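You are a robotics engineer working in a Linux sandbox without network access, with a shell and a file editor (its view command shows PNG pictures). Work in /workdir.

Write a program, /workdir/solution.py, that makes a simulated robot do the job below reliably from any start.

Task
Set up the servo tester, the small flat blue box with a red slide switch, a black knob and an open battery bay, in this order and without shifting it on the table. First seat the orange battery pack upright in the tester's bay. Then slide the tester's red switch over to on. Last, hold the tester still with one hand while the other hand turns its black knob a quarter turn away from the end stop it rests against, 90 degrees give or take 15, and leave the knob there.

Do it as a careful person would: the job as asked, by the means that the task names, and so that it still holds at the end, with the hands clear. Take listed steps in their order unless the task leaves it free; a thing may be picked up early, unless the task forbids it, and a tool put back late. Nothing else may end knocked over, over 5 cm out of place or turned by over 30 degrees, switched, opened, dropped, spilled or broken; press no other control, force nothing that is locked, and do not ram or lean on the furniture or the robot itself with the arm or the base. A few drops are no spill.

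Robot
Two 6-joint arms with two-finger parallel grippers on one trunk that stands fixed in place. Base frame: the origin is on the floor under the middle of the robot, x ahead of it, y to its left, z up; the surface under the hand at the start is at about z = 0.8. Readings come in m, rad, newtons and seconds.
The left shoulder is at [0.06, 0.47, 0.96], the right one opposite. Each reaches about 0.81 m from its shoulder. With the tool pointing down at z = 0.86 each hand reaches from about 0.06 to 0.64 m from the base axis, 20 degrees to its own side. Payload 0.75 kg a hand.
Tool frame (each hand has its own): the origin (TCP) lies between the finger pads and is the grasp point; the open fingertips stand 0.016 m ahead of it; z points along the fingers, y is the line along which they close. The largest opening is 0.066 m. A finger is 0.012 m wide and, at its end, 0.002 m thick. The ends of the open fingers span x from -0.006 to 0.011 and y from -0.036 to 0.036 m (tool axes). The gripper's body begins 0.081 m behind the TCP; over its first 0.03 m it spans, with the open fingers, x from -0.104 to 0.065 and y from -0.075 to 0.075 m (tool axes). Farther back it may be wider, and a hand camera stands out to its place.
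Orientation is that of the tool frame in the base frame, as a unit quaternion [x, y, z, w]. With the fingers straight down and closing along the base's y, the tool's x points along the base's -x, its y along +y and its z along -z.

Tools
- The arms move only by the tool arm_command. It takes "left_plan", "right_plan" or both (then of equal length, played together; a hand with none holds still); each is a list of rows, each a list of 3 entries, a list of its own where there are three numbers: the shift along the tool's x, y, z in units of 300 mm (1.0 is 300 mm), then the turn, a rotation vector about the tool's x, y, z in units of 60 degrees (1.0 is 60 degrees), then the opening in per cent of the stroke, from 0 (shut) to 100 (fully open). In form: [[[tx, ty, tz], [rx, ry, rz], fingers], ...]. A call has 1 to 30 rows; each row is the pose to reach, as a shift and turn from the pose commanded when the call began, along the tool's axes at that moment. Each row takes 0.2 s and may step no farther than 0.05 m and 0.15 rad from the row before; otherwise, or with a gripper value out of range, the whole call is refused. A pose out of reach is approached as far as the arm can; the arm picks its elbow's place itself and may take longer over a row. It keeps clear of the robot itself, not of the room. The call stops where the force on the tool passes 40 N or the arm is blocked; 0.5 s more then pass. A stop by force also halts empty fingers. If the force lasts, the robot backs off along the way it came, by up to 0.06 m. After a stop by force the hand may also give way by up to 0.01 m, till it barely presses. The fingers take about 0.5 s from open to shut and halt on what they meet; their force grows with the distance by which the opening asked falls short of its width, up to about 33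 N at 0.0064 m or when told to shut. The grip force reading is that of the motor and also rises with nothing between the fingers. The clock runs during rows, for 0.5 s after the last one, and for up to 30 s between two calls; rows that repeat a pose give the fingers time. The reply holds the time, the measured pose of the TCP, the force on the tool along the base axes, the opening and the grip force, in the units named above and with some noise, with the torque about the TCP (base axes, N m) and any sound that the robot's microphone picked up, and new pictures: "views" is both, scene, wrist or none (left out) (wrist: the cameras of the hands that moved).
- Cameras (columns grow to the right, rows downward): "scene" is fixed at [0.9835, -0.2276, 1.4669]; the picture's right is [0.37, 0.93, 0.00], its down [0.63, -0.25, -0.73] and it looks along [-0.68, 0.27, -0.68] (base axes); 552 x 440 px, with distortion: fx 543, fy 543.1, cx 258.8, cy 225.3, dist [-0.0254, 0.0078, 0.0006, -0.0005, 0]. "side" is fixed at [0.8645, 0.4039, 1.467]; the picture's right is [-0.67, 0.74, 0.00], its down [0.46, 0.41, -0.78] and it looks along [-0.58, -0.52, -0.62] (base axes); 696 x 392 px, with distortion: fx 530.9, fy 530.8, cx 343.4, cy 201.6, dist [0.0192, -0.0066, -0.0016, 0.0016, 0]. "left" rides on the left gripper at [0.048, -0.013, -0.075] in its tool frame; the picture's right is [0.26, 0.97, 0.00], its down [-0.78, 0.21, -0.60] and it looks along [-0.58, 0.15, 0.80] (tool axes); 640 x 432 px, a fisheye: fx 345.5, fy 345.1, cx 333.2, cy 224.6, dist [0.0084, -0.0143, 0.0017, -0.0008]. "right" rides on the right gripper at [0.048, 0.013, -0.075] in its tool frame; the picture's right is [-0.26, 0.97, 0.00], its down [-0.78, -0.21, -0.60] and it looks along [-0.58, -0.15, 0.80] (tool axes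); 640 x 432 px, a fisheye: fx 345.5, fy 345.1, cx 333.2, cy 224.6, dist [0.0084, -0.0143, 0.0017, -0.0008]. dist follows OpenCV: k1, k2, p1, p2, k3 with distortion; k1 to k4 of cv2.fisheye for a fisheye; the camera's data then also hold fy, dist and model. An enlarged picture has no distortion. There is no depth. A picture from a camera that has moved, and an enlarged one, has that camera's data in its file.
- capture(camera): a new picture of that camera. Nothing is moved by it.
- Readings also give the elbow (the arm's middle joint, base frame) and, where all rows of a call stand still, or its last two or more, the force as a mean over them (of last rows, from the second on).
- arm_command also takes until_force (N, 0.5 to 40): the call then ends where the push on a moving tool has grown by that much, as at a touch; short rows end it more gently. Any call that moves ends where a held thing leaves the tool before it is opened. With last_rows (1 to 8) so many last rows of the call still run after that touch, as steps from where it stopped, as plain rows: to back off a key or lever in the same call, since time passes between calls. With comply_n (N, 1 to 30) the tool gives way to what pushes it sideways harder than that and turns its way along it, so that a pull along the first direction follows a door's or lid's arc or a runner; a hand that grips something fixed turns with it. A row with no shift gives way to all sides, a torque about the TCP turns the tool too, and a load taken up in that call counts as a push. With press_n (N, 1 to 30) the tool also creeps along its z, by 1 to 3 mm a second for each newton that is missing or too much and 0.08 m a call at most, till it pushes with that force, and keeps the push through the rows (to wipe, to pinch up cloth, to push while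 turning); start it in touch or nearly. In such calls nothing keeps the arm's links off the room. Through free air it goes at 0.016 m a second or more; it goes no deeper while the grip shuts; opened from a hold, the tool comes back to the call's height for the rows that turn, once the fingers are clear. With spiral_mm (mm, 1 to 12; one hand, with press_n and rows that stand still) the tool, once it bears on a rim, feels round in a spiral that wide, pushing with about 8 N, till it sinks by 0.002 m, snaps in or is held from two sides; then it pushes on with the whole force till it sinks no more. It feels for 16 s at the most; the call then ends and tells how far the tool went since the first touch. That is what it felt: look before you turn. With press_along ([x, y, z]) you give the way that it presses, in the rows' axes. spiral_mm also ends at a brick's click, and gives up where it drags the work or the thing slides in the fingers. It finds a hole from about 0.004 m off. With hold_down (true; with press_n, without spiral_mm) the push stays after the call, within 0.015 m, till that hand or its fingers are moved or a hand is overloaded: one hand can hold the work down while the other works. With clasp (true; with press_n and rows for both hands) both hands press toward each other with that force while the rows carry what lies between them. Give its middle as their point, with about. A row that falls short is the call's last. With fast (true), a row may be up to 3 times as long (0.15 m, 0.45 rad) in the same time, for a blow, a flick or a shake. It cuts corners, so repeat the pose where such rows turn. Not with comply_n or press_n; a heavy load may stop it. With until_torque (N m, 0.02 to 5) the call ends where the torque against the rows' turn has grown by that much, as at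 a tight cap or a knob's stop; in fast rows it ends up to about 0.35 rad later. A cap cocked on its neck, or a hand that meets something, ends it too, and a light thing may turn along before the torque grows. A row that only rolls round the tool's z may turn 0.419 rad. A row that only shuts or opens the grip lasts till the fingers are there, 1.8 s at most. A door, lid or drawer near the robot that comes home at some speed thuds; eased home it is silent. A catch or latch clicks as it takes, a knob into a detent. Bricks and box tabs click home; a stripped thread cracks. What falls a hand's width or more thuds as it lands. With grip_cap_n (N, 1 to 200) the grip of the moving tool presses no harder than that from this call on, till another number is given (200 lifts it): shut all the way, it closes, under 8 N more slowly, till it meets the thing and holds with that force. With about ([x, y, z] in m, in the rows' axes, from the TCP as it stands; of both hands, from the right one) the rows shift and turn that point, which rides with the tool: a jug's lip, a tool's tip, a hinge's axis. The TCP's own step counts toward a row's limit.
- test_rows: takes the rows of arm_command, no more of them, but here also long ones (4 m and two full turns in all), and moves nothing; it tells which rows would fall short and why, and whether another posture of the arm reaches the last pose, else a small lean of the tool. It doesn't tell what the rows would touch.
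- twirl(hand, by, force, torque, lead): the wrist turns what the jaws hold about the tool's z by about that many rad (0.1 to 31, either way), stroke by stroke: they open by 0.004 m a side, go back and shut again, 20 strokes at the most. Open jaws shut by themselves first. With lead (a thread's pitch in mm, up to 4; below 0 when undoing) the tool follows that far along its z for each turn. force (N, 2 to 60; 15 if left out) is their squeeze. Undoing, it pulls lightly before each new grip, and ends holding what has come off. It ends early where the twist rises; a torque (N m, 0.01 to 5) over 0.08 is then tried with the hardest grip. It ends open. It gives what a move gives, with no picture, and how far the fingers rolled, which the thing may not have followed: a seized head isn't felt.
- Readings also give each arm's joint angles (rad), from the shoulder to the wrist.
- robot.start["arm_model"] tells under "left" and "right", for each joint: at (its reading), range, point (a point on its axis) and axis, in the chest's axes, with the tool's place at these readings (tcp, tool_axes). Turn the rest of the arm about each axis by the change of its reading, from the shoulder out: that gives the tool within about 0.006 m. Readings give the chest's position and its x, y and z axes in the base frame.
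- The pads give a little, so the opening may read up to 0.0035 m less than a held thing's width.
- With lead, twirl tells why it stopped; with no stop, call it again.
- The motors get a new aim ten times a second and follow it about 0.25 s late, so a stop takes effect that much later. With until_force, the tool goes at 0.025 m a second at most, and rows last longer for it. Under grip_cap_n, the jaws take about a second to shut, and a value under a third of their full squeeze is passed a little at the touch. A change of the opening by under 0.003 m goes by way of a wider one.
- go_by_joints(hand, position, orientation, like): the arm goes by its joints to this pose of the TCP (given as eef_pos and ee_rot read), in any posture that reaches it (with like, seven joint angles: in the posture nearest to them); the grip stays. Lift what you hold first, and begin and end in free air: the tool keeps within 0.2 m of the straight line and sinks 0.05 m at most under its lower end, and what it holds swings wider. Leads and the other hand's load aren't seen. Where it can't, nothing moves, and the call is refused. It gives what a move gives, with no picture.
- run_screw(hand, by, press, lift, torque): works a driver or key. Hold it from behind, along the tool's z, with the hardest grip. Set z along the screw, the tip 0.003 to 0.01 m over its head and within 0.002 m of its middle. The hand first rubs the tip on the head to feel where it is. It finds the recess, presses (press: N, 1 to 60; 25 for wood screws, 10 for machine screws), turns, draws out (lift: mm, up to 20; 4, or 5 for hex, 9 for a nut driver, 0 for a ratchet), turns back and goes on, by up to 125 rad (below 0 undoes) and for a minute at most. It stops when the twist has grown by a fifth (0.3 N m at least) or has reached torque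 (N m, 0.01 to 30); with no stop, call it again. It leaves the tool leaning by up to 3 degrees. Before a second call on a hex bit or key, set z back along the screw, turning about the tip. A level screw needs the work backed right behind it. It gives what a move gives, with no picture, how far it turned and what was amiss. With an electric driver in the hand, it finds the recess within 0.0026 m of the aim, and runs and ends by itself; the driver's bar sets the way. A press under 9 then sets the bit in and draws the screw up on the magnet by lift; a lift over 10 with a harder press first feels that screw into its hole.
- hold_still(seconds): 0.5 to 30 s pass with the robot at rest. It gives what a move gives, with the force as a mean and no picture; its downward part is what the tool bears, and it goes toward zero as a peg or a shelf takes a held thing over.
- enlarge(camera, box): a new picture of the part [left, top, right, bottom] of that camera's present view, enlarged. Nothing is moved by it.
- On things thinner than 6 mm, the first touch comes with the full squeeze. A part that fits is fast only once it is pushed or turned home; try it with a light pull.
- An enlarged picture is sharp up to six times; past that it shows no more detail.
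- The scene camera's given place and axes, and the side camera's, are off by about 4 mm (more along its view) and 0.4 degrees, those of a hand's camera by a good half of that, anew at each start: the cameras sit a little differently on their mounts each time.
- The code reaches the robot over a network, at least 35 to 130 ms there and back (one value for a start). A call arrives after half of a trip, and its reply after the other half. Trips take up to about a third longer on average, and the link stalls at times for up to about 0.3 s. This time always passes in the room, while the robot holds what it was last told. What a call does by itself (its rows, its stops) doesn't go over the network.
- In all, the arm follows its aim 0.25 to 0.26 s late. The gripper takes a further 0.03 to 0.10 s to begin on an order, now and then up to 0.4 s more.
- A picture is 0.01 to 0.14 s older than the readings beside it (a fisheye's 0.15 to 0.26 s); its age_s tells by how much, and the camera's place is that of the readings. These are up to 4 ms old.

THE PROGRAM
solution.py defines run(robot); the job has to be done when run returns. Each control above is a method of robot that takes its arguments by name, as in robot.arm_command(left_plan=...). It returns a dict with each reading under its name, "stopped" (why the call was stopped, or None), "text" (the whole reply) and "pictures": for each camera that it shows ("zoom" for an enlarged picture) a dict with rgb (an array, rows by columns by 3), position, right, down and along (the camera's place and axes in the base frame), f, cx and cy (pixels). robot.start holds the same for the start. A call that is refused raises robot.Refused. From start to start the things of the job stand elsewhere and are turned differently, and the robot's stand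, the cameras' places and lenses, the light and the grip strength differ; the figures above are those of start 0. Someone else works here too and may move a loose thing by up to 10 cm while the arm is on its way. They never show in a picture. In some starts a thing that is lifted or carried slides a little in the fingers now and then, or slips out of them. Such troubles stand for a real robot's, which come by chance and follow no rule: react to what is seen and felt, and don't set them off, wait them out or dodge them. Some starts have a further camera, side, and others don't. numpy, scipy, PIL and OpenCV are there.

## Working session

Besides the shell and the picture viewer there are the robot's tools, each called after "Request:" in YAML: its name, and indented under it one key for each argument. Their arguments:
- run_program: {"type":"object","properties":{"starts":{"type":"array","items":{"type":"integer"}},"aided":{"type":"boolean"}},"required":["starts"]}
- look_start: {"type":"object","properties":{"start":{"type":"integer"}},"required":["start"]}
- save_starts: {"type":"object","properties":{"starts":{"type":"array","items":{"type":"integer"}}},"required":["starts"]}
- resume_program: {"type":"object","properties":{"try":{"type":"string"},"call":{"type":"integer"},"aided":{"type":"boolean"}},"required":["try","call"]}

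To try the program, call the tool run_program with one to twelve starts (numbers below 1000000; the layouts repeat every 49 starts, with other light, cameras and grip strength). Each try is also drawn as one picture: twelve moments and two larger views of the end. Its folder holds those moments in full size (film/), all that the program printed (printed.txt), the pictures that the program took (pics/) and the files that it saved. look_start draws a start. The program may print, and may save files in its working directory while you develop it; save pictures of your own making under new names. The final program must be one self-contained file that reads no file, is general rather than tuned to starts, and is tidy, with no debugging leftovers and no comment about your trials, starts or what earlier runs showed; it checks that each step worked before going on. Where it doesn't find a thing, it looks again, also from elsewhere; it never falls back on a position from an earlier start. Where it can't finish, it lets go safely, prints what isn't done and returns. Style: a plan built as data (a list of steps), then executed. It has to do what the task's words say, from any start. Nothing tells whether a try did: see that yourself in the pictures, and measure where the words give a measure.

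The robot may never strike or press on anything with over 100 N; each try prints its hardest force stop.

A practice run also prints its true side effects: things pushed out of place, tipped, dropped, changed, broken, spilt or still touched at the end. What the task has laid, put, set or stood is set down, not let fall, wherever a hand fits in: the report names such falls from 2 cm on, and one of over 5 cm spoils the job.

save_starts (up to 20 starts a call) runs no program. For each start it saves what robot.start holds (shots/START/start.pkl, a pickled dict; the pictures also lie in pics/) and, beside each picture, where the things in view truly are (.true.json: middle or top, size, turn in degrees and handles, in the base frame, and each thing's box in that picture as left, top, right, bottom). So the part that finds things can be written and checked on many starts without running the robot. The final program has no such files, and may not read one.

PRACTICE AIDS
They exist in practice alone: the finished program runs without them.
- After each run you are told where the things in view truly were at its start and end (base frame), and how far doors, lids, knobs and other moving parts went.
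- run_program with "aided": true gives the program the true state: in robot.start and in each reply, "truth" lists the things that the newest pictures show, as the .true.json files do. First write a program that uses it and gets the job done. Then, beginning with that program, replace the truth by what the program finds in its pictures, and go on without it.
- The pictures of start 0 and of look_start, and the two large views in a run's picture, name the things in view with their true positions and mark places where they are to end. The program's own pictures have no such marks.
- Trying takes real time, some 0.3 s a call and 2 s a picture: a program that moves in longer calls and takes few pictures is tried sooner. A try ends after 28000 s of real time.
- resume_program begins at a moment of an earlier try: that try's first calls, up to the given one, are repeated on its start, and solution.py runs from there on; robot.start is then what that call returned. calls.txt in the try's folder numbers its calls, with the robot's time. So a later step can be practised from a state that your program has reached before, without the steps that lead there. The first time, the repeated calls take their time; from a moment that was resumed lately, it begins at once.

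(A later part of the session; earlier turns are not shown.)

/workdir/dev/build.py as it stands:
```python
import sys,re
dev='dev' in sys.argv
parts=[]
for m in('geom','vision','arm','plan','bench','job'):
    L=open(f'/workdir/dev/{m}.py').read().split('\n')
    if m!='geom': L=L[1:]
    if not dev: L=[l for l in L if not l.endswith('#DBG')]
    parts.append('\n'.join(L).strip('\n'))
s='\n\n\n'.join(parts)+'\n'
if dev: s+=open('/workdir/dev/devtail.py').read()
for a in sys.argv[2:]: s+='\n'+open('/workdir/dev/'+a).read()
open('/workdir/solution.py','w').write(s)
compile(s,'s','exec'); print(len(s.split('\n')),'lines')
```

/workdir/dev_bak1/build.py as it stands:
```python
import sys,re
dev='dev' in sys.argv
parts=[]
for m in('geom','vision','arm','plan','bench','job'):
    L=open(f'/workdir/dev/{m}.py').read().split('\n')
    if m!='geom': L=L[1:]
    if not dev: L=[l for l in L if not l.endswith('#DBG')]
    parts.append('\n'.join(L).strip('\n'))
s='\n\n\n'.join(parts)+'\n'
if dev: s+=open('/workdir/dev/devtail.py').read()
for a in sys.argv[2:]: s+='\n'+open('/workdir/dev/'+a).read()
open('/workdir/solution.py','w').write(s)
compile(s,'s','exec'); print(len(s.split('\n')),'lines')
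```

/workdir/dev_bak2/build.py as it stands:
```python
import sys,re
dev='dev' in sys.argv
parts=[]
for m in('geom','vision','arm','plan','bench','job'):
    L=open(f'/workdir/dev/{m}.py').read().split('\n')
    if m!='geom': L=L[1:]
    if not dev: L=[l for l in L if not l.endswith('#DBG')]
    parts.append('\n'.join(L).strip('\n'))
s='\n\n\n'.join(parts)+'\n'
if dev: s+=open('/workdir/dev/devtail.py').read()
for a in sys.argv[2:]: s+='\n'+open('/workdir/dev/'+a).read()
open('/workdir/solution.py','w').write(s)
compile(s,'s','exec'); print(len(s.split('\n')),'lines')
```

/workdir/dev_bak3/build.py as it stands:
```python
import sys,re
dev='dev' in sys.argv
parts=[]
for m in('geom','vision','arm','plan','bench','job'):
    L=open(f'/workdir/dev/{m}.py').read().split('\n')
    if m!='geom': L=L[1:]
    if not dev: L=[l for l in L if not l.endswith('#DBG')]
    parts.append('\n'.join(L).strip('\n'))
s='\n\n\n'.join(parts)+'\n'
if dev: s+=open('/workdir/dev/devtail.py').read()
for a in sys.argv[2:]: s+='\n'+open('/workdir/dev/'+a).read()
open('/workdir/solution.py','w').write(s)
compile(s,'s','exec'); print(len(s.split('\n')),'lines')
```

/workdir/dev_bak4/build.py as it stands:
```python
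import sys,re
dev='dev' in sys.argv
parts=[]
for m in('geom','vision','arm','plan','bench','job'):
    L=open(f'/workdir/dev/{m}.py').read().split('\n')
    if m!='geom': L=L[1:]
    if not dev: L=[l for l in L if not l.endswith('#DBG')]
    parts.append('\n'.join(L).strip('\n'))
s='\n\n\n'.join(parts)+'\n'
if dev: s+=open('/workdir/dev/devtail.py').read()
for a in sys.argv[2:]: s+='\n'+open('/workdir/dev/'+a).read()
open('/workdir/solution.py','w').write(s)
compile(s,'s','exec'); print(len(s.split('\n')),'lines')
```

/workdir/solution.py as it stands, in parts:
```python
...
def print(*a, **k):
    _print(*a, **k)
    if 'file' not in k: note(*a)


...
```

```bash
cd /workdir; cat dev/plan.py dev/bench.py
```

```text
from arm import *
# ------------------------------------------------------------------ choosing grasps and touches

LEAD = block([0, 36, 36], [20, 44, 38])     # where the plugged-in lead arches over the case
SWITCH_ON = SWITCH + [SWITCH_TRAVEL, 0, 0]
FIXTURES = [(np.eye(4), block([500, 0, 750], [2000, 2000, 100])), (np.eye(4), block([0, 0, 860], [420, 1300, 110]))]
SEAT = frame([BAY.mean(0)[0], BAY.mean(0)[1], BAY_FLOOR + PACK[1, 2]])
SEATED = PACK + SEAT[:3, 3]
KNOB_GRIP = np.r_[KNOB.mean(0)[:2], 28.5 * MM]
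KNOB_WAIST = 25 * MM                        # height at which banked fingers centre on the knob's axis
KNOB_OPENING, PACK_OPENING = 34 * MM, 48 * MM
PUSH_HEIGHT, PUSH_GAP = 23 * MM, 2.5 * MM
HOVER = 20 * MM
SHORT = 2.5 * MM                            # a press begins this far above what it presses on
REGRASP = 2.0                               # price of setting the battery down to grasp it anew
SHUN = 0.5                                  # price of a pose like one at which there was trouble
APART = 12 * MM                             # least room between the two arms

Carry = namedtuple('Carry', 'arm grasp width goal')
Turn = namedtuple('Turn', 'arm start stroke holder hold')


def tool_at(point, axes, tool_point=PAD):
    """Tool poses that put a point of the tool on a point in the room."""
    poses = np.tile(np.eye(4), np.broadcast_shapes(np.shape(point)[:-1], axes.shape[:-2]) + (1, 1))
    poses[..., :3, :3], poses[..., :3, 3] = axes, point - (axes @ np.asarray(tool_point)[..., None])[..., 0]
    return poses


def obstacles_on(tester, *boxes):
    return [(tester, box) for box in (LEAD, *boxes)] + FIXTURES


def cramped(room, least, wanted, weight):
    """The price of having less room than is wanted. A little less than the least is a last resort."""
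    lack = np.maximum(least - room, 0)
    last_resort = np.where(lack > 4 * MM, np.inf, 10 * (lack > 0) + 3 * lack / MM)
    return weight * np.maximum(1 - room / wanted, 0) ** 2 + last_resort


def pose_cost(arm, poses, opening, obstacles, wanted, least=2 * MM):
    """Strain at the poses and just above them, plus a price for scant room and for what has gone wrong before."""
    cost = np.maximum(arm.strain(poses), arm.strain(raised(poses, HOVER)))
    for axes in arm.shunned:
        cost += SHUN * (np.abs(poses[..., :3, :3] - axes).max((-2, -1)) < 0.25)
    live = np.isfinite(cost)
    room = clearance(poses[live], hand_shape(arm.side, opening), obstacles)
    cost[live] += cramped(room, least, wanted, 3)
    return cost


def entry(arm, pose, tester):
    """Poses on the hand's way from its vantage to just above the pose."""
    return np.array([blend(arm.vantage(pose, tester), raised(pose, HOVER), s) for s in np.linspace(0, 1, 5)])


def can_enter(arm, pose, opening, tester):
    way = np.concatenate([[arm.aloft(arm.vantage(pose, tester))], entry(arm, pose, tester), [raised(pose, HOVER / 2)]])
    room = clearance(way, hand_shape(arm.side, opening), [(tester, SEATED), (tester, LEAD)])
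    return room[:2].min() > 12 * MM and room.min() > 0 and np.isfinite(arm.strain(way)).all()


def pack_grasps():
    """Tool poses in the battery's frame, with the width that each grips and its price.

    Near its middle the battery is held best; a hand that must tilt far needs its top. Only where it lies can a
    hand come from the side of its foot."""
    tilts = [*range(-90, 91, 6), -135, -120, -105, 105, 120, 135]
    options = [(height * MM, lean(rad(azimuth), rad(tilt))) for height in (6, 13, 21) for azimuth in (0, 90, 180, 270)
               for tilt in tilts]
    heights, axes = map(np.array, zip(*options))
    return tool_at(np.outer(heights, UP), axes), np.abs(axes[:, :, 1]) @ (PACK[1] - PACK[0]), heights / (30 * MM)


def seats(tester):
    return np.array([tester @ SEAT @ frame(R=turn(UP * yaw)) for yaw in (0, np.pi)])


def plan_carry(arms, tester, pack, find_spots, held=None):
    """The first of the fewest, easiest moves that take the battery to its seat, and whether it ends there.

    Only if no single move will do are the spots asked for, where the battery can be set down between two."""
    grasps, widths, price = pack_grasps()
    if held:
        grasps, widths, price = np.concatenate([[held.grasp], grasps]), np.r_[held.width, widths], np.r_[0, price]
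    obstacles = [(tester, box) for box in (LEAD, BAY, CASE, KNOB, SWITCH)] + FIXTURES[1:]

    def costs(places, height=0.0):
        poses = places[:, None] @ grasps
        return np.hstack([np.maximum(pose_cost(arm, poses, PACK_OPENING, obstacles, 12 * MM), arm.strain(raised(poses, height)))
                          + np.where(clearance(poses, hand_shape(arm.side, PACK_OPENING), FIXTURES[:1]) < MM, np.inf, 0)
                          + price / 2 for arm in arms])

    first = costs(pack[None])[0]
    if held:
        first = np.where(np.arange(len(first)) == arms.index(held.arm) * len(grasps), 0, np.inf)
    places = seats(tester)
    cost, to_go = 1.5 * costs(places, 40 * MM), np.zeros(2)
    if (first + cost).min() > 2 * REGRASP:
        rests = RESTS[:1] if pack[2, 2] > 0.7 else [RESTS[0], (-PACK[0] @ np.abs(pack[2, :3]), pack[:3, :3])]
        spots = np.array([frame([x, y, TABLE + height], turn(UP * rad(yaw)) @ R)
                          for x, y in find_spots() for height, R in rests for yaw in range(0, 360, 15)])
        places, cost = np.concatenate([places, spots]), np.vstack([cost, costs(spots)])
        to_go = np.r_[to_go, np.full(len(spots), np.inf)]
        for _ in range(3):
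            to_go[2:] = (cost[2:] + (cost + to_go[:, None]).min(0)).min(1) + REGRASP
    total = first + cost + to_go[:, None]
    place, choice = np.unravel_index(total.argmin(), total.shape)
    if not np.isfinite(total[place, choice]):
        raise Trouble('no hand can bring the battery pack from where it is to the bay')
    k, g = divmod(choice, len(grasps))
    note('carry cost %.1f' % total.min(), describe(arms[k], pack @ grasps[g]), '>', describe(arms[k], places[place] @ grasps[g]), 'width %.3f at %.0f' % (widths[g], carry(grasps[g], PAD)[2] * 1e3), 'seat' if place < 2 else places[place][:2, 3])  #DBG
    return Carry(arms[k], grasps[g], widths[g], places[place]), place < 2


def touches(arm, points, azimuths, tilts, rolls, aside=0.0):
    """Tool poses that put on each point the lowest edge of the shut fingertips, or of the one so far aside.

    With them comes a price for each lean."""
    outward = arm.outward(points.mean(0))
    azimuth, tilt, roll = rad(np.array(list(itertools.product(azimuths, tilts, rolls)))).T
    axes = Rotation.from_euler('ZYZ', np.c_[outward + azimuth, np.pi - tilt, roll]).as_matrix()
    edge = TIP + [0, aside, 0] + TIP_HALF * np.clip(-4 * axes[:, 2], -1, 1)
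    return tool_at(points[:, None], axes, edge), 0.27 * azimuth ** 2 + 0.15 * roll ** 2


def plan_slide(arms, tester, at):
    """Hand, opening and pose that put a fingertip just behind the switch's cap, to push it to on.

    Wide open, the fingers can reach past the battery pack on both sides."""
    way, across, cap = tester[:3, 0], tester[:3, 1], SWITCH + [at, 0, 0]
    point = carry(tester, [[cap[0, 0], cap.mean(0)[1], PUSH_HEIGHT]])
    options = []
    for arm, aside in itertools.product(arms, (0, STROKE / 2, -STROKE / 2)):
        (poses,), price = touches(arm, point, range(-72, 73, 8), range(4, 61, 4), range(-90, 91, 15), aside)
        live, opening = np.isfinite(arm.strain(poses)), 2 * abs(aside)
        poses, price, shape = poses[live], price[live], hand_shape(arm.side, opening)
        poses[:, :3, 3] += np.outer(poses[:, :3, 2] @ across, across * 4 * MM)
        for _ in range(30):
            lack = PUSH_GAP - clearance(poses, shape[:20], [(tester, cap)])
            poses[:, :3, 3] -= np.outer(np.maximum(lack, 0), way)
        ends = np.array([poses, frame(way * (SWITCH_TRAVEL - at + 2 * PUSH_GAP)) @ poses])
        cost = pose_cost(arm, ends, opening, obstacles_on(tester, BAY, SEATED, KNOB), 10 * MM).max(0) + price
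        cost += 5 * np.maximum(1 - clearance(ends[1], shape, [(tester, CASE)]) / (3.5 * MM), 0)
        cost += 2.5 * np.minimum(poses[:, :3, 2] @ way, 0) ** 2 + 0.3 * bool(aside)
        options += [(c, arm, opening, pose) for c, pose in zip(cost, poses) if np.isfinite(c)]
    for cost, arm, opening, pose in sorted(options, key=lambda option: option[0]):
        if can_enter(arm, pose, opening, tester):
            note('slide cost %.1f' % cost, describe(arm, pose), opening, 'z', np.round((inv(tester) @ pose)[:3, 2], 2), 'tips', np.round(carry(inv(tester) @ pose, TIP + np.outer([-1, 1], [0, opening / 2, 0])) * 1e3).tolist(), 'room %.0f' % (1e3 * clearance(pose, hand_shape(arm.side, opening), obstacles_on(tester, BAY, SEATED, KNOB))))  #DBG
            return arm, opening, pose
    raise Trouble('no hand can reach the switch')


def hold_options(arm, tester):
    """Costs and tool poses, cheapest first, for pressing on the top panel or on a corner of the bay's rim."""
    points = np.array([(x, y, PANEL / MM) for x in np.linspace(-58, 58, 15) for y in np.linspace(-39, 39, 12)]) * MM
    spots, dot = tool_at(carry(tester, points), np.eye(3), np.zeros(3)), np.zeros((1, 4))
    price = 0.3 * ((points[:, :2] / CASE[1, :2]) ** 4).sum(1) + (clearance(spots, dot, [(tester, DISPLAY)]) < 4 * MM)
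    free = clearance(spots, dot, obstacles_on(tester, BAY, KNOB, SWITCH_ON)) > 8 * MM
    rim = corners(BAY + np.outer([1, -1], [2.2 * MM, 2.2 * MM, 0]))[1::2]
    poses, lean_price = touches(arm, carry(tester, np.vstack([points[free], rim])) + UP * SHORT,
                                range(-75, 76, 15), (10, 20, 30, 40, 48, 54, 60), (-80, -40, -20, 0, 20, 40, 80))
    cost = pose_cost(arm, poses, 0, obstacles_on(tester, KNOB, SWITCH_ON), 10 * MM, 3 * MM)
    cost += np.r_[price[free], np.full(len(rim), 1.2)][:, None] + lean_price
    poses, cost, shape = poses[np.isfinite(cost)], cost[np.isfinite(cost)], hand_shape(arm.side, 0)
    room = np.minimum(clearance(poses, shape, [(tester, BAY), (tester, SEATED)]),
                      clearance(poses, shape[12:], [(tester, CASE)]) + 2 * MM)
    cost += np.where(room < 0, np.inf, 1.5 * np.maximum(1 - room / (8 * MM), 0) ** 2)
    order = np.argsort(cost)[:np.isfinite(cost).sum()]
    return cost[order], poses[order]


def swung(pose, pivot, angle, count):
    """Poses from the given one on, turned about an upright axis by up to the angle."""
    return np.array([moved(pose, spin=UP * angle * s, pivot=pivot) for s in np.linspace(0, 1, count)])


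def knob_options(arm, tester, angle):
    """Unlike ways, cheapest first, to turn the knob in equal strokes: cost, first pose and angle of a stroke."""
    point, step = carry(tester, KNOB_GRIP), rad(2.5)
    leans = list(itertools.product(range(-48, 61, 4), range(-16, 17, 8)))
    azimuths = arm.outward(point) + np.sign(angle) * step * np.arange(-72, 73)
    grid = tool_at(point, turn(np.outer(azimuths, UP)) @ np.array(
        [[turn([rad(bank), 0, 0]) @ lean(0, rad(tilt))] for tilt, bank in leans]))
    shape = hand_shape(arm.side, KNOB_OPENING)
    rise = np.maximum(TABLE + PANEL + 2.5 * MM - lowest(grid, shape[:20]), 0)
    off_centre = (KNOB_GRIP[2] + rise - KNOB_WAIST) * grid[..., 2, 1]
    grid[..., :3, 3] += rise[..., None] * UP - off_centre[..., None] * grid[..., :3, 1] * [1, 1, 0]
    cost = pose_cost(arm, grid, KNOB_OPENING, obstacles_on(tester, BAY, SEATED, SWITCH_ON), 10 * MM)
    cost += [[0.8 * (bank / 16) ** 2] for _, bank in leans]
    options = []
    for span in (36, 18, 12, 9, 6, 4):
        worst = np.lib.stride_tricks.sliding_window_view(cost, span + 1, 1).max(2)
        worst += 0.7 * (np.ceil(abs(angle) / (span * step) - 0.05) - 1)
        for _ in range(25):
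            i, j = np.unravel_index(worst.argmin(), worst.shape)
            if np.isfinite(worst[i, j]):
                options.append((worst[i, j], grid[i, j], np.sign(angle) * span * step))
                worst[np.abs(grid[:, :-span] - grid[i, j]).max((2, 3)) < 0.2] = np.inf
    return sorted(options, key=lambda option: option[0])


def separation(swept, candidates):
    """Least distance between a set of spheres and each of the candidates' sets."""
    swept = swept.reshape(-1, 4)
    distance = cdist(candidates[..., :3].reshape(-1, 3), swept[:, :3]) - swept[:, 3]
    return (distance.min(1).reshape(candidates.shape[:2]) - candidates[..., 3]).min(1)


def sweep(arm, start, stroke, tester):
    """The spheres that an arm passes through in a stroke, its two ends first, and on its way there."""
    arc = swung(start, carry(tester, KNOB_GRIP), stroke, 5)[[0, 4, 1, 2, 3]]
    way_in = [*arm.route(arm.home, arm.vantage(start, tester))[-2::-3], *entry(arm, start, tester)[::2]]
    return arm.spheres(np.concatenate([arc, raised(arc[[0, 1, 3]], HOVER), way_in]), KNOB_OPENING)


def plan_turn(arms, tester, angle):
    """The easiest pairing of one hand turning the knob with the other hand holding the tester down."""
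    best = np.inf, None
    for arm, other in (arms, arms[::-1]):
        hold_cost, holds = hold_options(other, tester)
        bulk = other.spheres(holds, 0)
        for cost, start, stroke in knob_options(arm, tester, angle) if len(holds) else []:
            if cost + hold_cost[0] > best[0] or not can_enter(arm, start, KNOB_OPENING, tester):
                continue
            swept = sweep(arm, start, stroke, tester)
            for batch in np.array_split(np.arange(len(holds)), len(holds) // 100 + 1):
                batch = batch[cost + hold_cost[batch] < best[0]]
                for arm_part, other_part in ((swept[:2, -23:], bulk[:, -23:]), (swept, bulk)):
                    total = cost + hold_cost[batch] + cramped(separation(arm_part, other_part[batch]), APART, 3 * APART, 4)
                    batch, total = batch[total < best[0]], total[total < best[0]]
                for k in np.argsort(total):
                    if can_enter(other, holds[batch[k]], 0, tester):
                        best = total[k], Turn(arm, start, stroke, other, holds[batch[k]])
                        break
    if best[1] is None:
        raise Trouble('the two hands cannot both reach the tester')
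    note('turn cost %.1f' % best[0], describe(best[1].arm, best[1].start), round(np.degrees(best[1].stroke)), 'hold', describe(best[1].holder, best[1].hold), np.round(carry(inv(tester) @ best[1].hold, TIP) * 1e3))  #DBG
    return best[1]


def describe(arm, T):  #DBG
    q = arm.joints(T)  #DBG
    return '%s tilt%2.0f bank%3.0f bend%.2f lift%.2f' % (arm.side[0], np.degrees(np.arccos(min(1, -T[2, 2]))), np.degrees(np.arcsin(T[2, 1])), q[2], q[1])  #DBG
from plan import *
# ------------------------------------------------------------------ keeping track of the things

GOOD = 0.3                                  # least quality of a fit that is believed
LOOKOUTS = [(0.3, 0.05), (0.36, 0.3), (0.5, 0.2)]   # where a hand looks from, mirrored for the right one


class Bench:
    """What is known of the tester, its controls and the battery pack, kept up to date from pictures."""

    def __init__(self, robot, arms):
        self.robot, self.arms = robot, arms
        pictures = robot.start['pictures']
        self.cameras = {name: View(pictures[name], camera_pose(pictures[name]))
                        for name in ('scene', 'side') if name in pictures}
        self.tester = self.pack = None
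        self.pointer = self.end_stop = None     # direction of the knob's pointer, now and when first seen
        self.seated, self.slid = False, 0.0

    def bodies(self):
        return [Body(TESTER_PARTS, self.tester), Body(SWITCH_PARTS, self.tester @ frame([self.slid, 0, 0]))]

    def pack_in_bay(self):
        return [Body([(None, None, SEATED)], self.tester)] if self.seated else []

    def hands(self):
        return np.vstack([arm.spheres(arm.pose, arm.opening) for arm in self.arms])

    def overviews(self):
        """Names and pictures of the fixed cameras, then of the hands' cameras from several places."""
        for name, camera in self.cameras.items():
            yield name, View(self.robot.capture(camera=name)['pictures'][name], camera.pose, blinds=self.hands())
        for arm in self.arms:
            for other in self.arms:
                other.park()
            for x, y in LOOKOUTS:
                arm.travel(arm.overhead(np.array([x, y * np.sign(arm.shoulder[1]), TABLE])))
                yield arm.side, View(arm.snap(), arm.pose @ arm.mount, blinds=self.hands())

    def closeups(self, point, radius, names=None):
        """Enlarged pictures of a place from the fixed cameras that have it in view."""
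        views = []
        for name in names or self.cameras:
            camera = self.cameras[name]
            middle, half = camera.project(point), camera.picture['f'] * radius / norm(point - camera.pose[:3, 3])
            if camera.inside(middle, -half / 3):
                box = np.clip([middle - half, middle + half], 0, camera.rgb.shape[1::-1]).astype(int).ravel()
                picture = self.robot.enlarge(camera=name, box=box.tolist())['pictures']['zoom']
                views.append(View(picture, camera.pose, blinds=self.hands()))
        return views

    def closer(self, name, view, point, radius):
        return (self.closeups(point, radius, [name]) if name in self.cameras else []) or [view]

    def find_tester(self):
        """Finds the tester anywhere on the table, and makes the fixed cameras agree on where it is."""
        found = {}
        for count, (name, view) in enumerate(self.overviews(), 1):
            rough = spot_tester(view)
            if rough is not None:
                view, = self.closer(name, view, rough[:3, 3] + UP * PANEL, 90 * MM)
                view = View(view.picture, view.pose, spread(4 * MM, rad(0.4)), blinds=self.hands())
                tester = Body(TESTER_PARTS, rough, on_table(20 * MM, rad(10)))
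                if quality(fit([view], [tester], 10 * MM)) > GOOD + 0.1:
                    found[name] = tester.pose, view.pose
                note('tester in', name, '%.2f' % quality(fit([view], [tester], MM)), show(tester.pose))  #DBG
            if found and count >= len(self.cameras):
                break
        else:
            raise Trouble('the tester is not to be seen')
        poses = [tester for tester, _ in found.values()]
        self.tester = blend(poses[0], poses[-1], 0.5)
        for name in found.keys() & self.cameras.keys():
            self.cameras[name].pose = self.tester @ inv(found[name][0]) @ found[name][1]

    def find_pack(self):
        """Finds the battery pack standing or lying anywhere on the table."""
        for name, overview in self.overviews():
            options = [(GOOD + 0.1, None, None)]
            for place in blobs(overview, is_orange(overview.rgb), TABLE + 0.025, 3e-4, 5e-3):
                view, = self.closer(name, overview, place, 70 * MM)
                options.append((*fit_resting_pack(view, place, self.bodies()), view))
                note('pack in', name, '%.2f' % options[-1][0], options[-1][1] is not None and show(options[-1][1]))  #DBG
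                if options[-1][0] > 2 * GOOD:
                    break
            _, pose, view = max(options, key=lambda option: option[0])
            if view:
                standing = pose[2, 2] > 0.7
                self.pack = pose if standing else foot_down([view] + self.closeups(pose[:3, 3], 70 * MM), pose)
                keep('found', [view], [Body(PACK_PARTS, self.pack)])  #DBG
                return
        raise Trouble('the battery pack is not to be seen')

    def inspect(self):
        """Looks at the tester closely with the fixed cameras, notes where it is and gives the pictures."""
        views = self.closeups(self.tester[:3, 3] + UP * 35 * MM, 90 * MM)
        tester = Body(TESTER_PARTS, self.tester, on_table(4 * MM, rad(3)))
        tally = fit(views, [tester] + self.pack_in_bay(), 6 * MM)[:, 0]
        note('inspect', tally.tolist(), show(inv(self.tester) @ tester.pose))  #DBG
        if quality(tally) > GOOD:
            self.tester = tester.pose
        elif tally[:, 1].sum() > 60:
            raise Trouble('the tester is not where it was')
        return views

    def read_controls(self, views):
        """Notes how the switch and the knob stand, as far as the pictures show them."""
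        slid = switch_in(views, self.tester, self.bodies()[:1] + self.pack_in_bay())
        point = carry(self.tester, [POINTER])
        angles = [pointer_in(view, self.tester) for view in views if not view.hidden(point, self.pack_in_bay())[0]]
        angles = [angle for angle in angles if angle is not None]
        note('controls', slid if slid is None else round(slid * 1e3, 1), np.round(np.degrees(angles), 1))  #DBG
        if slid is not None:
            self.slid = slid
        if angles:
            self.pointer = np.median([DIAL_MIDDLE + wrap(angle - DIAL_MIDDLE) for angle in angles])
        if self.end_stop is None:
            self.end_stop = self.pointer

    def watch_switch(self, arm):
        """Notes how the switch stands, and where the tester is, while a hand is at it."""
        self.read_controls([arm.view(arm.snap(), self.hands())] + self.inspect())

    def review(self):
        """Brings everything up to date while the hands are out of the way."""
        views = self.inspect()
        seat = seats(self.tester)[0]
        pack = Body(PACK_PARTS, seat, spread([1.5 * MM, 1.5 * MM, 4 * MM], rad(3)))
        tally = fit(views, [pack] + self.bodies(), 6 * MM)[:, 0]
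        distance, angle = gap(seat, pack.pose)
        note('seated?', tally.tolist(), show(inv(seat) @ pack.pose))  #DBG
        keep('review', views, [pack] + self.bodies())  #DBG
        if tally[:, 1].sum() > 15:
            self.seated = quality(tally) > GOOD and distance < 4 * MM and angle < rad(8)
        if self.seated:
            self.pack = seat
        self.read_controls(views)

    def register(self, arm, bodies, target):
        """Fits a new picture of the hand's camera to the bodies that a function makes.

        Gives the picture and the tally and pose of one of them; a fit too far from what was expected counts nothing."""
        picture, options = arm.snap(), []
        for guided in (False, True):
            view, things = arm.view(picture, self.hands()), bodies()
            if guided:
                aim_at(view, things[target])
            tally = fit([view], things, 10 * MM)[0, target]
            surprise = view.drift() @ inv(view.prior_doubt) @ view.drift()
            options.append((view, tally * [surprise < 120, 1], things[target].pose))
        note('sight', arm.side, ['%.2f' % quality(o[1]) for o in options], tally, np.round(view.drift() * [1e3, 1e3, 1e3, 57, 57, 57], 1), 'surprise %.0f' % surprise, 'sd', np.round(np.sqrt(np.diag(view.doubt))[:3] * 1e3, 1), 'pack', show(inv(things[-1].prior) @ things[-1].pose))  #DBG
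        keep('sight', [view], things)  #DBG
        return max(options, key=lambda option: quality(option[1]))

    def sight_tester(self, arm):
        """Calibrates the arm on the tester and gives its camera's picture in a list, which is empty if it shows too little.

        Where the picture leaves a doubt, the fixed cameras make sure that the tester is still in its place."""
        view, tally, _ = self.register(arm, lambda: self.bodies() + self.pack_in_bay(), 0)
        if quality(tally) < GOOD:
            self.inspect()
        if quality(tally) < 0.7 * GOOD:
            return []
        arm.learn(view)
        return [view]

    def sight_pack(self, arm, doubt):
        """Measures where the resting battery is, as the hand's camera sees it."""
        view, tally, pack = self.register(arm, lambda: self.bodies() + [Body(PACK_PARTS, self.pack, doubt)], 2)
        if quality(tally) < GOOD:
            raise Trouble('the battery pack is not where it was')
        arm.learn(view)
        self.pack = pack

    def track_pack(self, arm, expected):
        """Measures with every camera where the battery in the hand is, which may have sagged or swung in the fingers."""
        picture, closeups, options = arm.snap(), self.closeups(expected[:3, 3] - UP * 25 * MM, 90 * MM), []
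        for sag in np.arange(0, 40, 6) * MM:
            for swing in (0, -0.15, 0.15):
                view, guess = arm.view(picture, self.hands()), moved(expected, -UP * sag, arm.pose[:3, 1] * swing)
                pack = Body(PACK_PARTS, guess, spread(4 * MM, rad(6)))
                options.append((fit([view] + closeups, [pack] + self.bodies(), 6 * MM), view, pack))
            tally, view, pack = max(options, key=lambda option: option[0][:, 0, 0].sum())
            if sag and quality(tally[:, 0]) > 2 * GOOD:
                break
        note('track', [o[0][:, 0, 0].sum().item() for o in options], tally[:, 0].tolist(), 'tester', tally[:, 1].tolist(), show(inv(expected) @ pack.pose), 'sd', np.round(np.sqrt(np.diag(pack.doubt)) * [1e3, 1e3, 1e3, 57, 57, 57], 1), 'view', np.round(view.drift() * [1e3, 1e3, 1e3, 57, 57, 57], 1))  #DBG
        keep('track', [view] + closeups, [pack] + self.bodies())  #DBG
        if tally[1:, 1, 1].sum() > 150 and quality(tally[1:, 1]) < GOOD:
            raise Trouble('the tester is not where it was')
        if quality(tally[:, 0]) < GOOD:
            raise Trouble('the battery pack is not in the hand as it should be')
        arm.learn(view)
        self.pack = pack.pose

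    def free_spots(self):
        """Places within both hands' reach where the table is bare, with no lead across it."""
        spots = np.array([flat(x, y, 0) for x in (0.36, 0.42, 0.48) for y in (-0.12, -0.06, 0, 0.06, 0.12)])
        spots = spots[clearance(spots, np.zeros((1, 4)), [(self.tester, CASE), (self.tester, LEAD)]) > 60 * MM]
        patch = np.array([(x, y, 0) for x in range(-30, 31) for y in range(-30, 31) if np.hypot(x, y) < 30]) * MM
        bare = np.ones(len(spots), bool)
        for view in self.closeups(spots[:, :3, 3].mean(0), 0.2, ['scene']):
            colours = view.colours(view.project(spots[:, None, :3, 3] + patch))
            bare = (colours[..., 1] < 0.62 * colours[..., 0]).sum(1) < 5
        note('spots', spots[:, :2, 3].tolist(), bare)  #DBG
        return spots[bare if bare.any() else slice(None), :2, 3]
```

```bash
cd /workdir; cat dev/job.py dev/devtail.py; cat s.sh p.sh; ls runs | cut -d_ -f2 | sort -u | tr '\n' ' '
```

```text
from bench import *
# ------------------------------------------------------------------ the job

QUARTER_TURN = rad(90)
HOLD_FORCE = 9


class Job:
    """The steps' actions and checks, and the way back to order after trouble."""

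    def __init__(self, robot):
        readings, aims = dict(robot.start), {}
        self.arms = [Arm(robot, side, readings, aims) for side in ('left', 'right')]
        self.bench = Bench(robot, self.arms)
        self.troubles = Trouble, robot.Refused
        self.down = []              # the arms that work among the things, in the order that they came
        self.held = None            # how a hand holds the battery pack, with where it was taken from as its goal
        self.lost = False

    def perform(self, step):
        """Works at a step until its check passes. After trouble the hands withdraw and all is looked over anew."""
        for _ in range(step.tries):
            if not self.lost and step.done(self):
                break
            note('==', 'recover' if self.lost else step.name)  #DBG
            try:
                (Job.survey if self.lost else step.act)(self)
                self.lost = False
            except self.troubles as trouble:
                print(f'While trying to {step.name}: {trouble}.')
                self.lost = True
                for arm in self.down:
                    arm.shunned.append(arm.pose[:3, :3])
            truth(self)  #DBG
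        return not self.lost and step.done(self)

    # ---- coming and going

    def calibrate(self, arm, pose):
        """Has the hand sight the tester from the vantage of a pose or, failing that and given room, from overhead."""
        bench = self.bench
        vantage = arm.vantage(pose, bench.tester)
        arm.travel(vantage)
        sights = bench.sight_tester(arm)
        if not sights and self.down == [arm]:
            for lookout in (arm.overhead(bench.tester[:3, 3]), vantage):
                arm.travel(lookout)
                sights += bench.sight_tester(arm)
        if not sights:
            raise Trouble(f'the {arm.side} hand does not see the tester where it should')

    def gauge_reach(self):
        """Has each hand that is not yet calibrated sight the tester from overhead, so that its reach is known."""
        for arm in self.arms:
            if not arm.bias.any():
                arm.travel(arm.overhead(self.bench.tester[:3, 3]))
                self.bench.sight_tester(arm)
                arm.park()

    def enter(self, arm, pose, opening):
        """Brings the hand to just above a pose at the tester, calibrating it on the way."""
        self.down.append(arm)
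        arm.grip = opening
        self.calibrate(arm, pose)
        arm.move(raised(pose, HOVER))
        self.bench.sight_tester(arm)

    def descend(self, arm, pose):
        arm.move(raised(pose, 9 * MM), 2 * MM)
        arm.move(pose, 1.2 * MM)
        if arm.miss(pose) > 4 * MM:
            raise Trouble(f'the {arm.side} hand does not get down to its place')

    def leave(self, arm):
        """Lifts a hand off what it works at, back to its vantage. Only the battery pack stays held."""
        carrying = self.holding() is arm
        arm.ease()
        if not carrying and arm.opening > arm.grip + 5 * MM:
            arm.set_grip(arm.opening + 14 * MM)
        pose = arm.pose
        lifted = raised(pose, 32 * MM if carrying else HOVER)
        arm.follow(line(pose, lifted) + line(lifted, arm.vantage(pose, self.bench.tester)))
        self.down.remove(arm)

    def withdraw(self):
        """Parks both hands, the last to come first."""
        for arm in sorted(self.arms, key=lambda arm: -self.down.index(arm) if arm in self.down else -2):
            if arm in self.down:
                self.leave(arm)
            arm.park()

    def holding(self):
        """The arm that still holds the battery pack, if any."""
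        if self.held and self.held.arm.opening < 12 * MM:
            self.held = None
        return self.held and self.held.arm

    def look_over(self):
        self.withdraw()
        self.bench.review()
        if not self.bench.seated and not self.holding():
            self.bench.find_pack()

    def let_go(self):
        """Stands a held battery pack back where it came from, and clears the hands."""
        for act in (self.withdraw, lambda: self.holding() and self.put(self.held.goal, False), self.withdraw):
            try:
                act()
            except self.troubles as trouble:
                print(f'While letting go: {trouble}.')

    # ---- survey

    def survey(self):
        self.withdraw()
        for arm in self.arms:
            arm.forget()
        self.bench.find_tester()
        self.look_over()

    def surveyed(self):
        return self.bench.pack is not None

    # ---- battery pack

    def carry_pack(self):
        """Takes the battery pack to the bay, or else to a spot where it can be grasped better."""
        bench = self.bench
        in_hand = self.holding()
        move, to_seat = plan_carry(self.arms, bench.tester, bench.pack, bench.free_spots, self.held)
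        arm = move.arm
        arm.grip = 0 if in_hand else STROKE
        self.down.append(arm)
        if to_seat:
            self.calibrate(arm, raised(move.goal @ move.grasp, 0 if in_hand else -45 * MM))
        if not in_hand:
            self.pick(move)
        self.put(move.goal, to_seat)
        self.look_over()

    def pick(self, move):
        bench, arm, planned = self.bench, move.arm, self.bench.pack
        arm.travel(arm.vantage(planned @ move.grasp, planned))
        bench.sight_pack(arm, on_table(8 * MM, rad(10)))
        for back in (0.4, 0, 0):
            distance, angle = gap(planned, bench.pack)
            if distance > 30 * MM or angle > rad(15):
                raise Trouble('the battery pack is not where it was')
            grasp = bench.pack @ move.grasp
            if arm.miss(grasp) > 1.5 * MM:
                arm.move(blend(grasp, arm.vantage(grasp, bench.pack), back), 1.0 if back else 1.5 * MM)
                bench.sight_pack(arm, on_table(3 * MM, rad(5)))
        arm.set_grip(0)
        note('gripped', arm.opening, move.width, show(inv(bench.pack @ move.grasp) @ arm.pose))  #DBG
        if abs(arm.opening - move.width + 1.5 * MM) > 3.5 * MM:
            raise Trouble('the fingers did not close on the battery pack')
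        self.held = Carry(arm, inv(bench.pack) @ arm.pose, move.width, bench.pack)

    def check_grasp(self):
        """Measures anew how the battery pack sits in the hand."""
        arm = self.holding()
        if not arm:
            raise Trouble('the battery pack has slipped out of the fingers')
        self.bench.track_pack(arm, arm.pose @ inv(self.held.grasp))
        self.held = self.held._replace(grasp=inv(self.bench.pack) @ arm.pose)

    def put(self, goal, at_bay):
        bench, arm = self.bench, self.held.arm
        self.down = [arm]
        depth = BAY_RIM - BAY_FLOOR if at_bay else 0
        arm.travel(arm.drawn_in(raised(goal, depth + 40 * MM) @ self.held.grasp), self.holding)
        self.check_grasp()
        above = raised(goal, depth + 7 * MM)
        arm.move(raised(above, 7 * MM) @ self.held.grasp)
        for _ in range(4):
            arm.move(above @ self.held.grasp, (1 if at_bay else 3) * MM)
            self.check_grasp()
            foot = carry(inv(above) @ bench.pack, -UP * PACK[1, 2])
            note('off', show(inv(above) @ bench.pack), np.round(foot * 1e3, 1))  #DBG
            if not at_bay or norm(foot[:2]) < 1.2 * MM and gap(above, bench.pack)[1] < rad(2.5):
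                break
        for height in (depth - 8 * MM, 2 * MM) if at_bay else (2 * MM,):
            pose = raised(goal, height) @ self.held.grasp
            arm.follow(line(arm.pose, pose, 8 * MM), free=False)
            note('lowered', show(inv(pose) @ arm.pose), np.round((arm.pose - pose)[:3, 3] * 1e3, 1))  #DBG
            if (arm.pose - pose)[2, 3] > 5.5 * MM:
                raise Trouble('the battery pack does not go down')
        arm.press(5)
        note('pressed', show(inv(goal) @ arm.pose @ inv(self.held.grasp)))  #DBG
        arm.ease()
        self.held = None
        self.leave(arm)
        bench.seated = at_bay

    def pack_seated(self):
        return self.bench.seated

    # ---- switch

    def slide_switch(self):
        """Pushes the switch's cap along with a fingertip, a few millimetres at a time, until it is at its end."""
        bench, before = self.bench, self.bench.slid
        arm, opening, pose = plan_slide(self.arms, bench.tester, before)
        self.enter(arm, pose, opening)
        self.descend(arm, pose)
        tester, way, ahead, clicked = bench.tester, bench.tester[:3, 0], 0.0, False
        for _ in range(14):
            least_rest = SWITCH_TRAVEL - max(bench.slid, before + ahead - PUSH_GAP)
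            step = MM if clicked else np.clip(least_rest, 2 * MM, 4 * MM)
            arm.follow(line(arm.pose, moved(pose, way * (ahead + step))), free=False)
            ahead = (arm.pose - pose)[:3, 3] @ way
            if clicked:
                bench.slid = SWITCH_TRAVEL
            elif 'click' in arm.heard:
                bench.slid, clicked = SWITCH_TRAVEL - MM, True
            bench.watch_switch(arm)
            note('   pushed', np.round((arm.pose - pose)[:3, 3] @ bench.tester[:3, :3] * 1e3, 1))  #DBG
            shoved = carry(bench.tester - tester, SWITCH.mean(0)) @ way > MM
            if shoved or bench.slid > SWITCH_TRAVEL - 0.6 * MM or ahead > SWITCH_TRAVEL - before + 4 * PUSH_GAP:
                break
        arm.move(moved(arm.pose, -way * PUSH_GAP))
        self.leave(arm)
        self.look_over()

    def switched_on(self):
        return self.bench.slid > SWITCH_TRAVEL - 1.2 * MM

    # ---- knob

    def rest_of_turn(self):
        """The angle that the knob has yet to turn, counterclockwise from above."""
        bench = self.bench
        return bench.end_stop + np.sign(DIAL_MIDDLE - bench.end_stop) * QUARTER_TURN - bench.pointer

    def turn_knob(self):
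        """One hand holds the tester down while the other turns the knob, in as many strokes as it takes."""
        bench = self.bench
        if bench.pointer is None:
            raise Trouble("the knob's pointer is not to be seen")
        self.gauge_reach()
        arm, start, stroke, holder, hold = plan_turn(self.arms, bench.tester, self.rest_of_turn())
        planned = carry(bench.tester, KNOB_GRIP)
        self.enter(holder, hold, 0)
        self.descend(holder, hold)
        holder.press(HOLD_FORCE)
        note('holding', show(inv(bench.tester) @ holder.pose), show(inv(bench.tester) @ hold))  #DBG
        self.check_hold(holder, hold)
        self.enter(arm, start, KNOB_OPENING)
        for _ in range(int(QUARTER_TURN / abs(stroke)) + 3):
            angle = np.clip(self.rest_of_turn(), -abs(stroke), abs(stroke))
            axis = carry(bench.tester, KNOB_GRIP)
            first = moved(start, axis - planned)
            self.descend(arm, first if angle * stroke > 0 else moved(first, spin=-UP * angle, pivot=axis))
            self.check_hold(holder, hold)
            self.twist(arm, axis, angle)
            lifted = raised(arm.pose, HOVER)
            arm.follow(line(arm.pose, lifted) + line(lifted, raised(first, HOVER)))
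            bench.read_controls(bench.inspect() + bench.sight_tester(arm))
            note('turned', np.degrees(bench.end_stop - bench.pointer), 'holder', show(inv(hold) @ holder.pose))  #DBG
            truth(self)  #DBG
            if abs(self.rest_of_turn()) < rad(6):
                break
        self.look_over()

    def check_hold(self, holder, hold):
        """Makes sure that the holding hand bears on the tester."""
        holder.keep_pressing()
        if (holder.pose - hold)[2, 3] < -SHORT - 4 * MM:
            raise Trouble('the holding hand has missed the tester')

    def twist(self, arm, axis, angle):
        """Grips the knob, turns it by the angle and lets go."""
        arm.set_grip(0, 12)
        note('knob gripped', arm.opening, np.round((carry(arm.pose, PAD) - axis) * 1e3, 1), 'bend %.2f' % arm.q[2])  #DBG
        if not 17 * MM < arm.opening < 28 * MM:
            raise Trouble('the fingers did not close on the knob')
        gripped = arm.pose
        arc = swung(gripped, axis, angle, int(abs(angle) / rad(4)) + 2)[1:]
        if arm.q[2] < STRAIGHTISH:
            arc = [arm.stretched(pose, norm(arm.wrist(gripped)) + k * 0.15 * MM) for k, pose in enumerate(arc, 1)]
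        arm.follow(arc, free=False)
        self.bench.pointer += rotvec(arm.pose[:3, :3] @ gripped[:3, :3].T)[2]
        arm.set_grip(KNOB_OPENING)

    def knob_turned(self):
        return self.bench.pointer is not None and abs(self.rest_of_turn()) < rad(9)


Step = namedtuple('Step', 'name act done tries')

PLAN = [
    Step('find the tester and the battery pack', Job.survey, Job.surveyed, 3),
    Step('seat the battery pack in the bay', Job.carry_pack, Job.pack_seated, 16),
    Step('slide the switch to on', Job.slide_switch, Job.switched_on, 7),
    Step('turn the knob a quarter turn while holding the tester', Job.turn_knob, Job.knob_turned, 7),
]


def run(robot):
    job = Job(robot)
    if not all(job.perform(step) for step in PLAN):
        job.let_go()
    undone = [step.name for step in PLAN if not step.done(job)]
    print('Not done: ' + '; '.join(undone) + '.' if undone else 'All steps are done.')


# ---- development only
import pickle, traceback, time
KEPT, BLINDS = [], []
NOTES = open('notes.txt', 'w')


def note(*a):
    print(*a, file=NOTES, flush=True)


_print = print


def print(*a, **k):
    _print(*a, **k)
    if 'file' not in k: note(*a)


np.set_printoptions(linewidth=220, suppress=True)


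def show(T):
    return '[%s | %s]' % (' '.join('%.1f' % v for v in T[:3, 3] * 1e3), ' '.join('%.1f' % v for v in np.degrees(rotvec(T[:3, :3]))))


def keep(tag, views, bodies):
    KEPT.append((tag, [(v.picture, v.pose.copy()) for v in views], [(b.parts[0][0], b.pose.copy()) for b in bodies]))
    BLINDS.append([v.blinds for v in views])


def truth(job):
    r = job.bench.robot.last_truth
    if r is None:
        return
    note('   TRUTH', '; '.join('%s %s' % (t['name'][-7:], t['now'] if 'now' in t else (t['centre'], t['yaw'], t['tilt'])) for t in r if 'now' in t and 'tester' in t['name'] or t['name'] in ('battery pack', 'servo tester')))


class Recorder:
    def __init__(self, robot):
        self.robot, self.start, self.Refused, self.log = robot, robot.start, robot.Refused, []
        self.last_truth = robot.start.get('truth')

    def __getattr__(self, name):
        def call(**kw):
            r = getattr(self.robot, name)(**kw)
            self.log.append((name, kw, r))
            if r.get('truth') and r.get('pictures'): self.last_truth = r['truth']
            extra = [l for l in r['text'].split('\n') if not l.startswith(('left', 'right', 'chest', 'clock')) and 'times;' not in l and 'stops so far' not in l]
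            if extra and name != 'capture':
                note('   TEXT', extra)
            return r
        return call


plain_run = run


def run(robot):
    rec = Recorder(robot)
    try:
        plain_run(rec)
    except Exception:
        print(traceback.format_exc())
    finally:
        print('calls', len(rec.log), 'pictures', sum(len(r.get('pictures', {})) for _, _, r in rec.log), 'clock', max([r.get('clock', 0) for _, _, r in rec.log] + [0]))
        pickle.dump(dict(start=robot.start, log=rec.log, kept=KEPT, blinds=BLINDS), open('log.pkl', 'wb'))
#!/bin/bash
# short summary of runs
for r in "$@"; do for d in /workdir/runs/$r*; do echo "######## $(basename $d)"; grep -E "^== rec|While|cost|!!|Trace|Error|done|^calls|^turned" $d/notes.txt | cut -c1-150; grep TRUTH $d/notes.txt | sed -n '1p;$p' | cut -c9-170; done; done
#!/bin/bash
# print a run's log without the per-move lines
for r in "$@"; do for d in /workdir/runs/$r*; do echo "######## $d"; grep -v "^ *[0-9.]* [lr] n" $d/notes.txt | cut -c1-220; done; done
start0 start1 start10 start10007 start1016 start1018 start103 start11 start123456 start13 start147026 start15 start153 start17 start2 start2000 start2009 start2019 start2020 start2022 start2026 start2032 start2037 start2041 start2046 start205 start23 start250000 start257 start27 start28 start3 start30 start3000 start3002 start3004 start3006 start3008 start3010 start3012 start3014 start3016 start3018 start3020 start3022 start3024 start3026 start3028 start308 start32 start333333 start359 start37 start39 start4 start410 start460 start49 start490029 start490031 start49024 start500001 start51 start510 start54321 start560 start610 start654321 start7 start700001 start77 start777777 start777826 start8 start888888 start888937 start980033 start980034 start980035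 start98025 start983 start984 start99999 start999999 
```

```bash
cd /workdir; python3 - <<'E'
import os,collections
s=collections.Counter(int(d.split('start')[1])%49 for d in os.listdir('runs'))
print(sorted(s.items()))
print([k for k in range(49) if k not in s])
E
cd dev; python3 build.py dev; tail -3 ../solution.py
```

```text
[(0, 7), (1, 5), (2, 3), (3, 3), (4, 2), (5, 3), (6, 1), (7, 3), (8, 5), (9, 1), (10, 4), (11, 7), (12, 1), (13, 4), (14, 2), (15, 3), (16, 2), (17, 12), (18, 1), (19, 3), (20, 2), (21, 3), (22, 1), (23, 4), (24, 3), (25, 4), (26, 1), (27, 2), (28, 12), (29, 3), (30, 1), (31, 3), (32, 5), (33, 2), (34, 1), (35, 3), (36, 2), (37, 3), (38, 2), (39, 3), (40, 1)]
[41, 42, 43, 44, 45, 46, 47, 48]
1743 lines
    finally:
        print('calls', len(rec.log), 'pictures', sum(len(r.get('pictures', {})) for _, _, r in rec.log), 'clock', max([r.get('clock', 0) for _, _, r in rec.log] + [0]))
        pickle.dump(dict(start=robot.start, log=rec.log, kept=KEPT, blinds=BLINDS), open('log.pkl', 'wb'))
```

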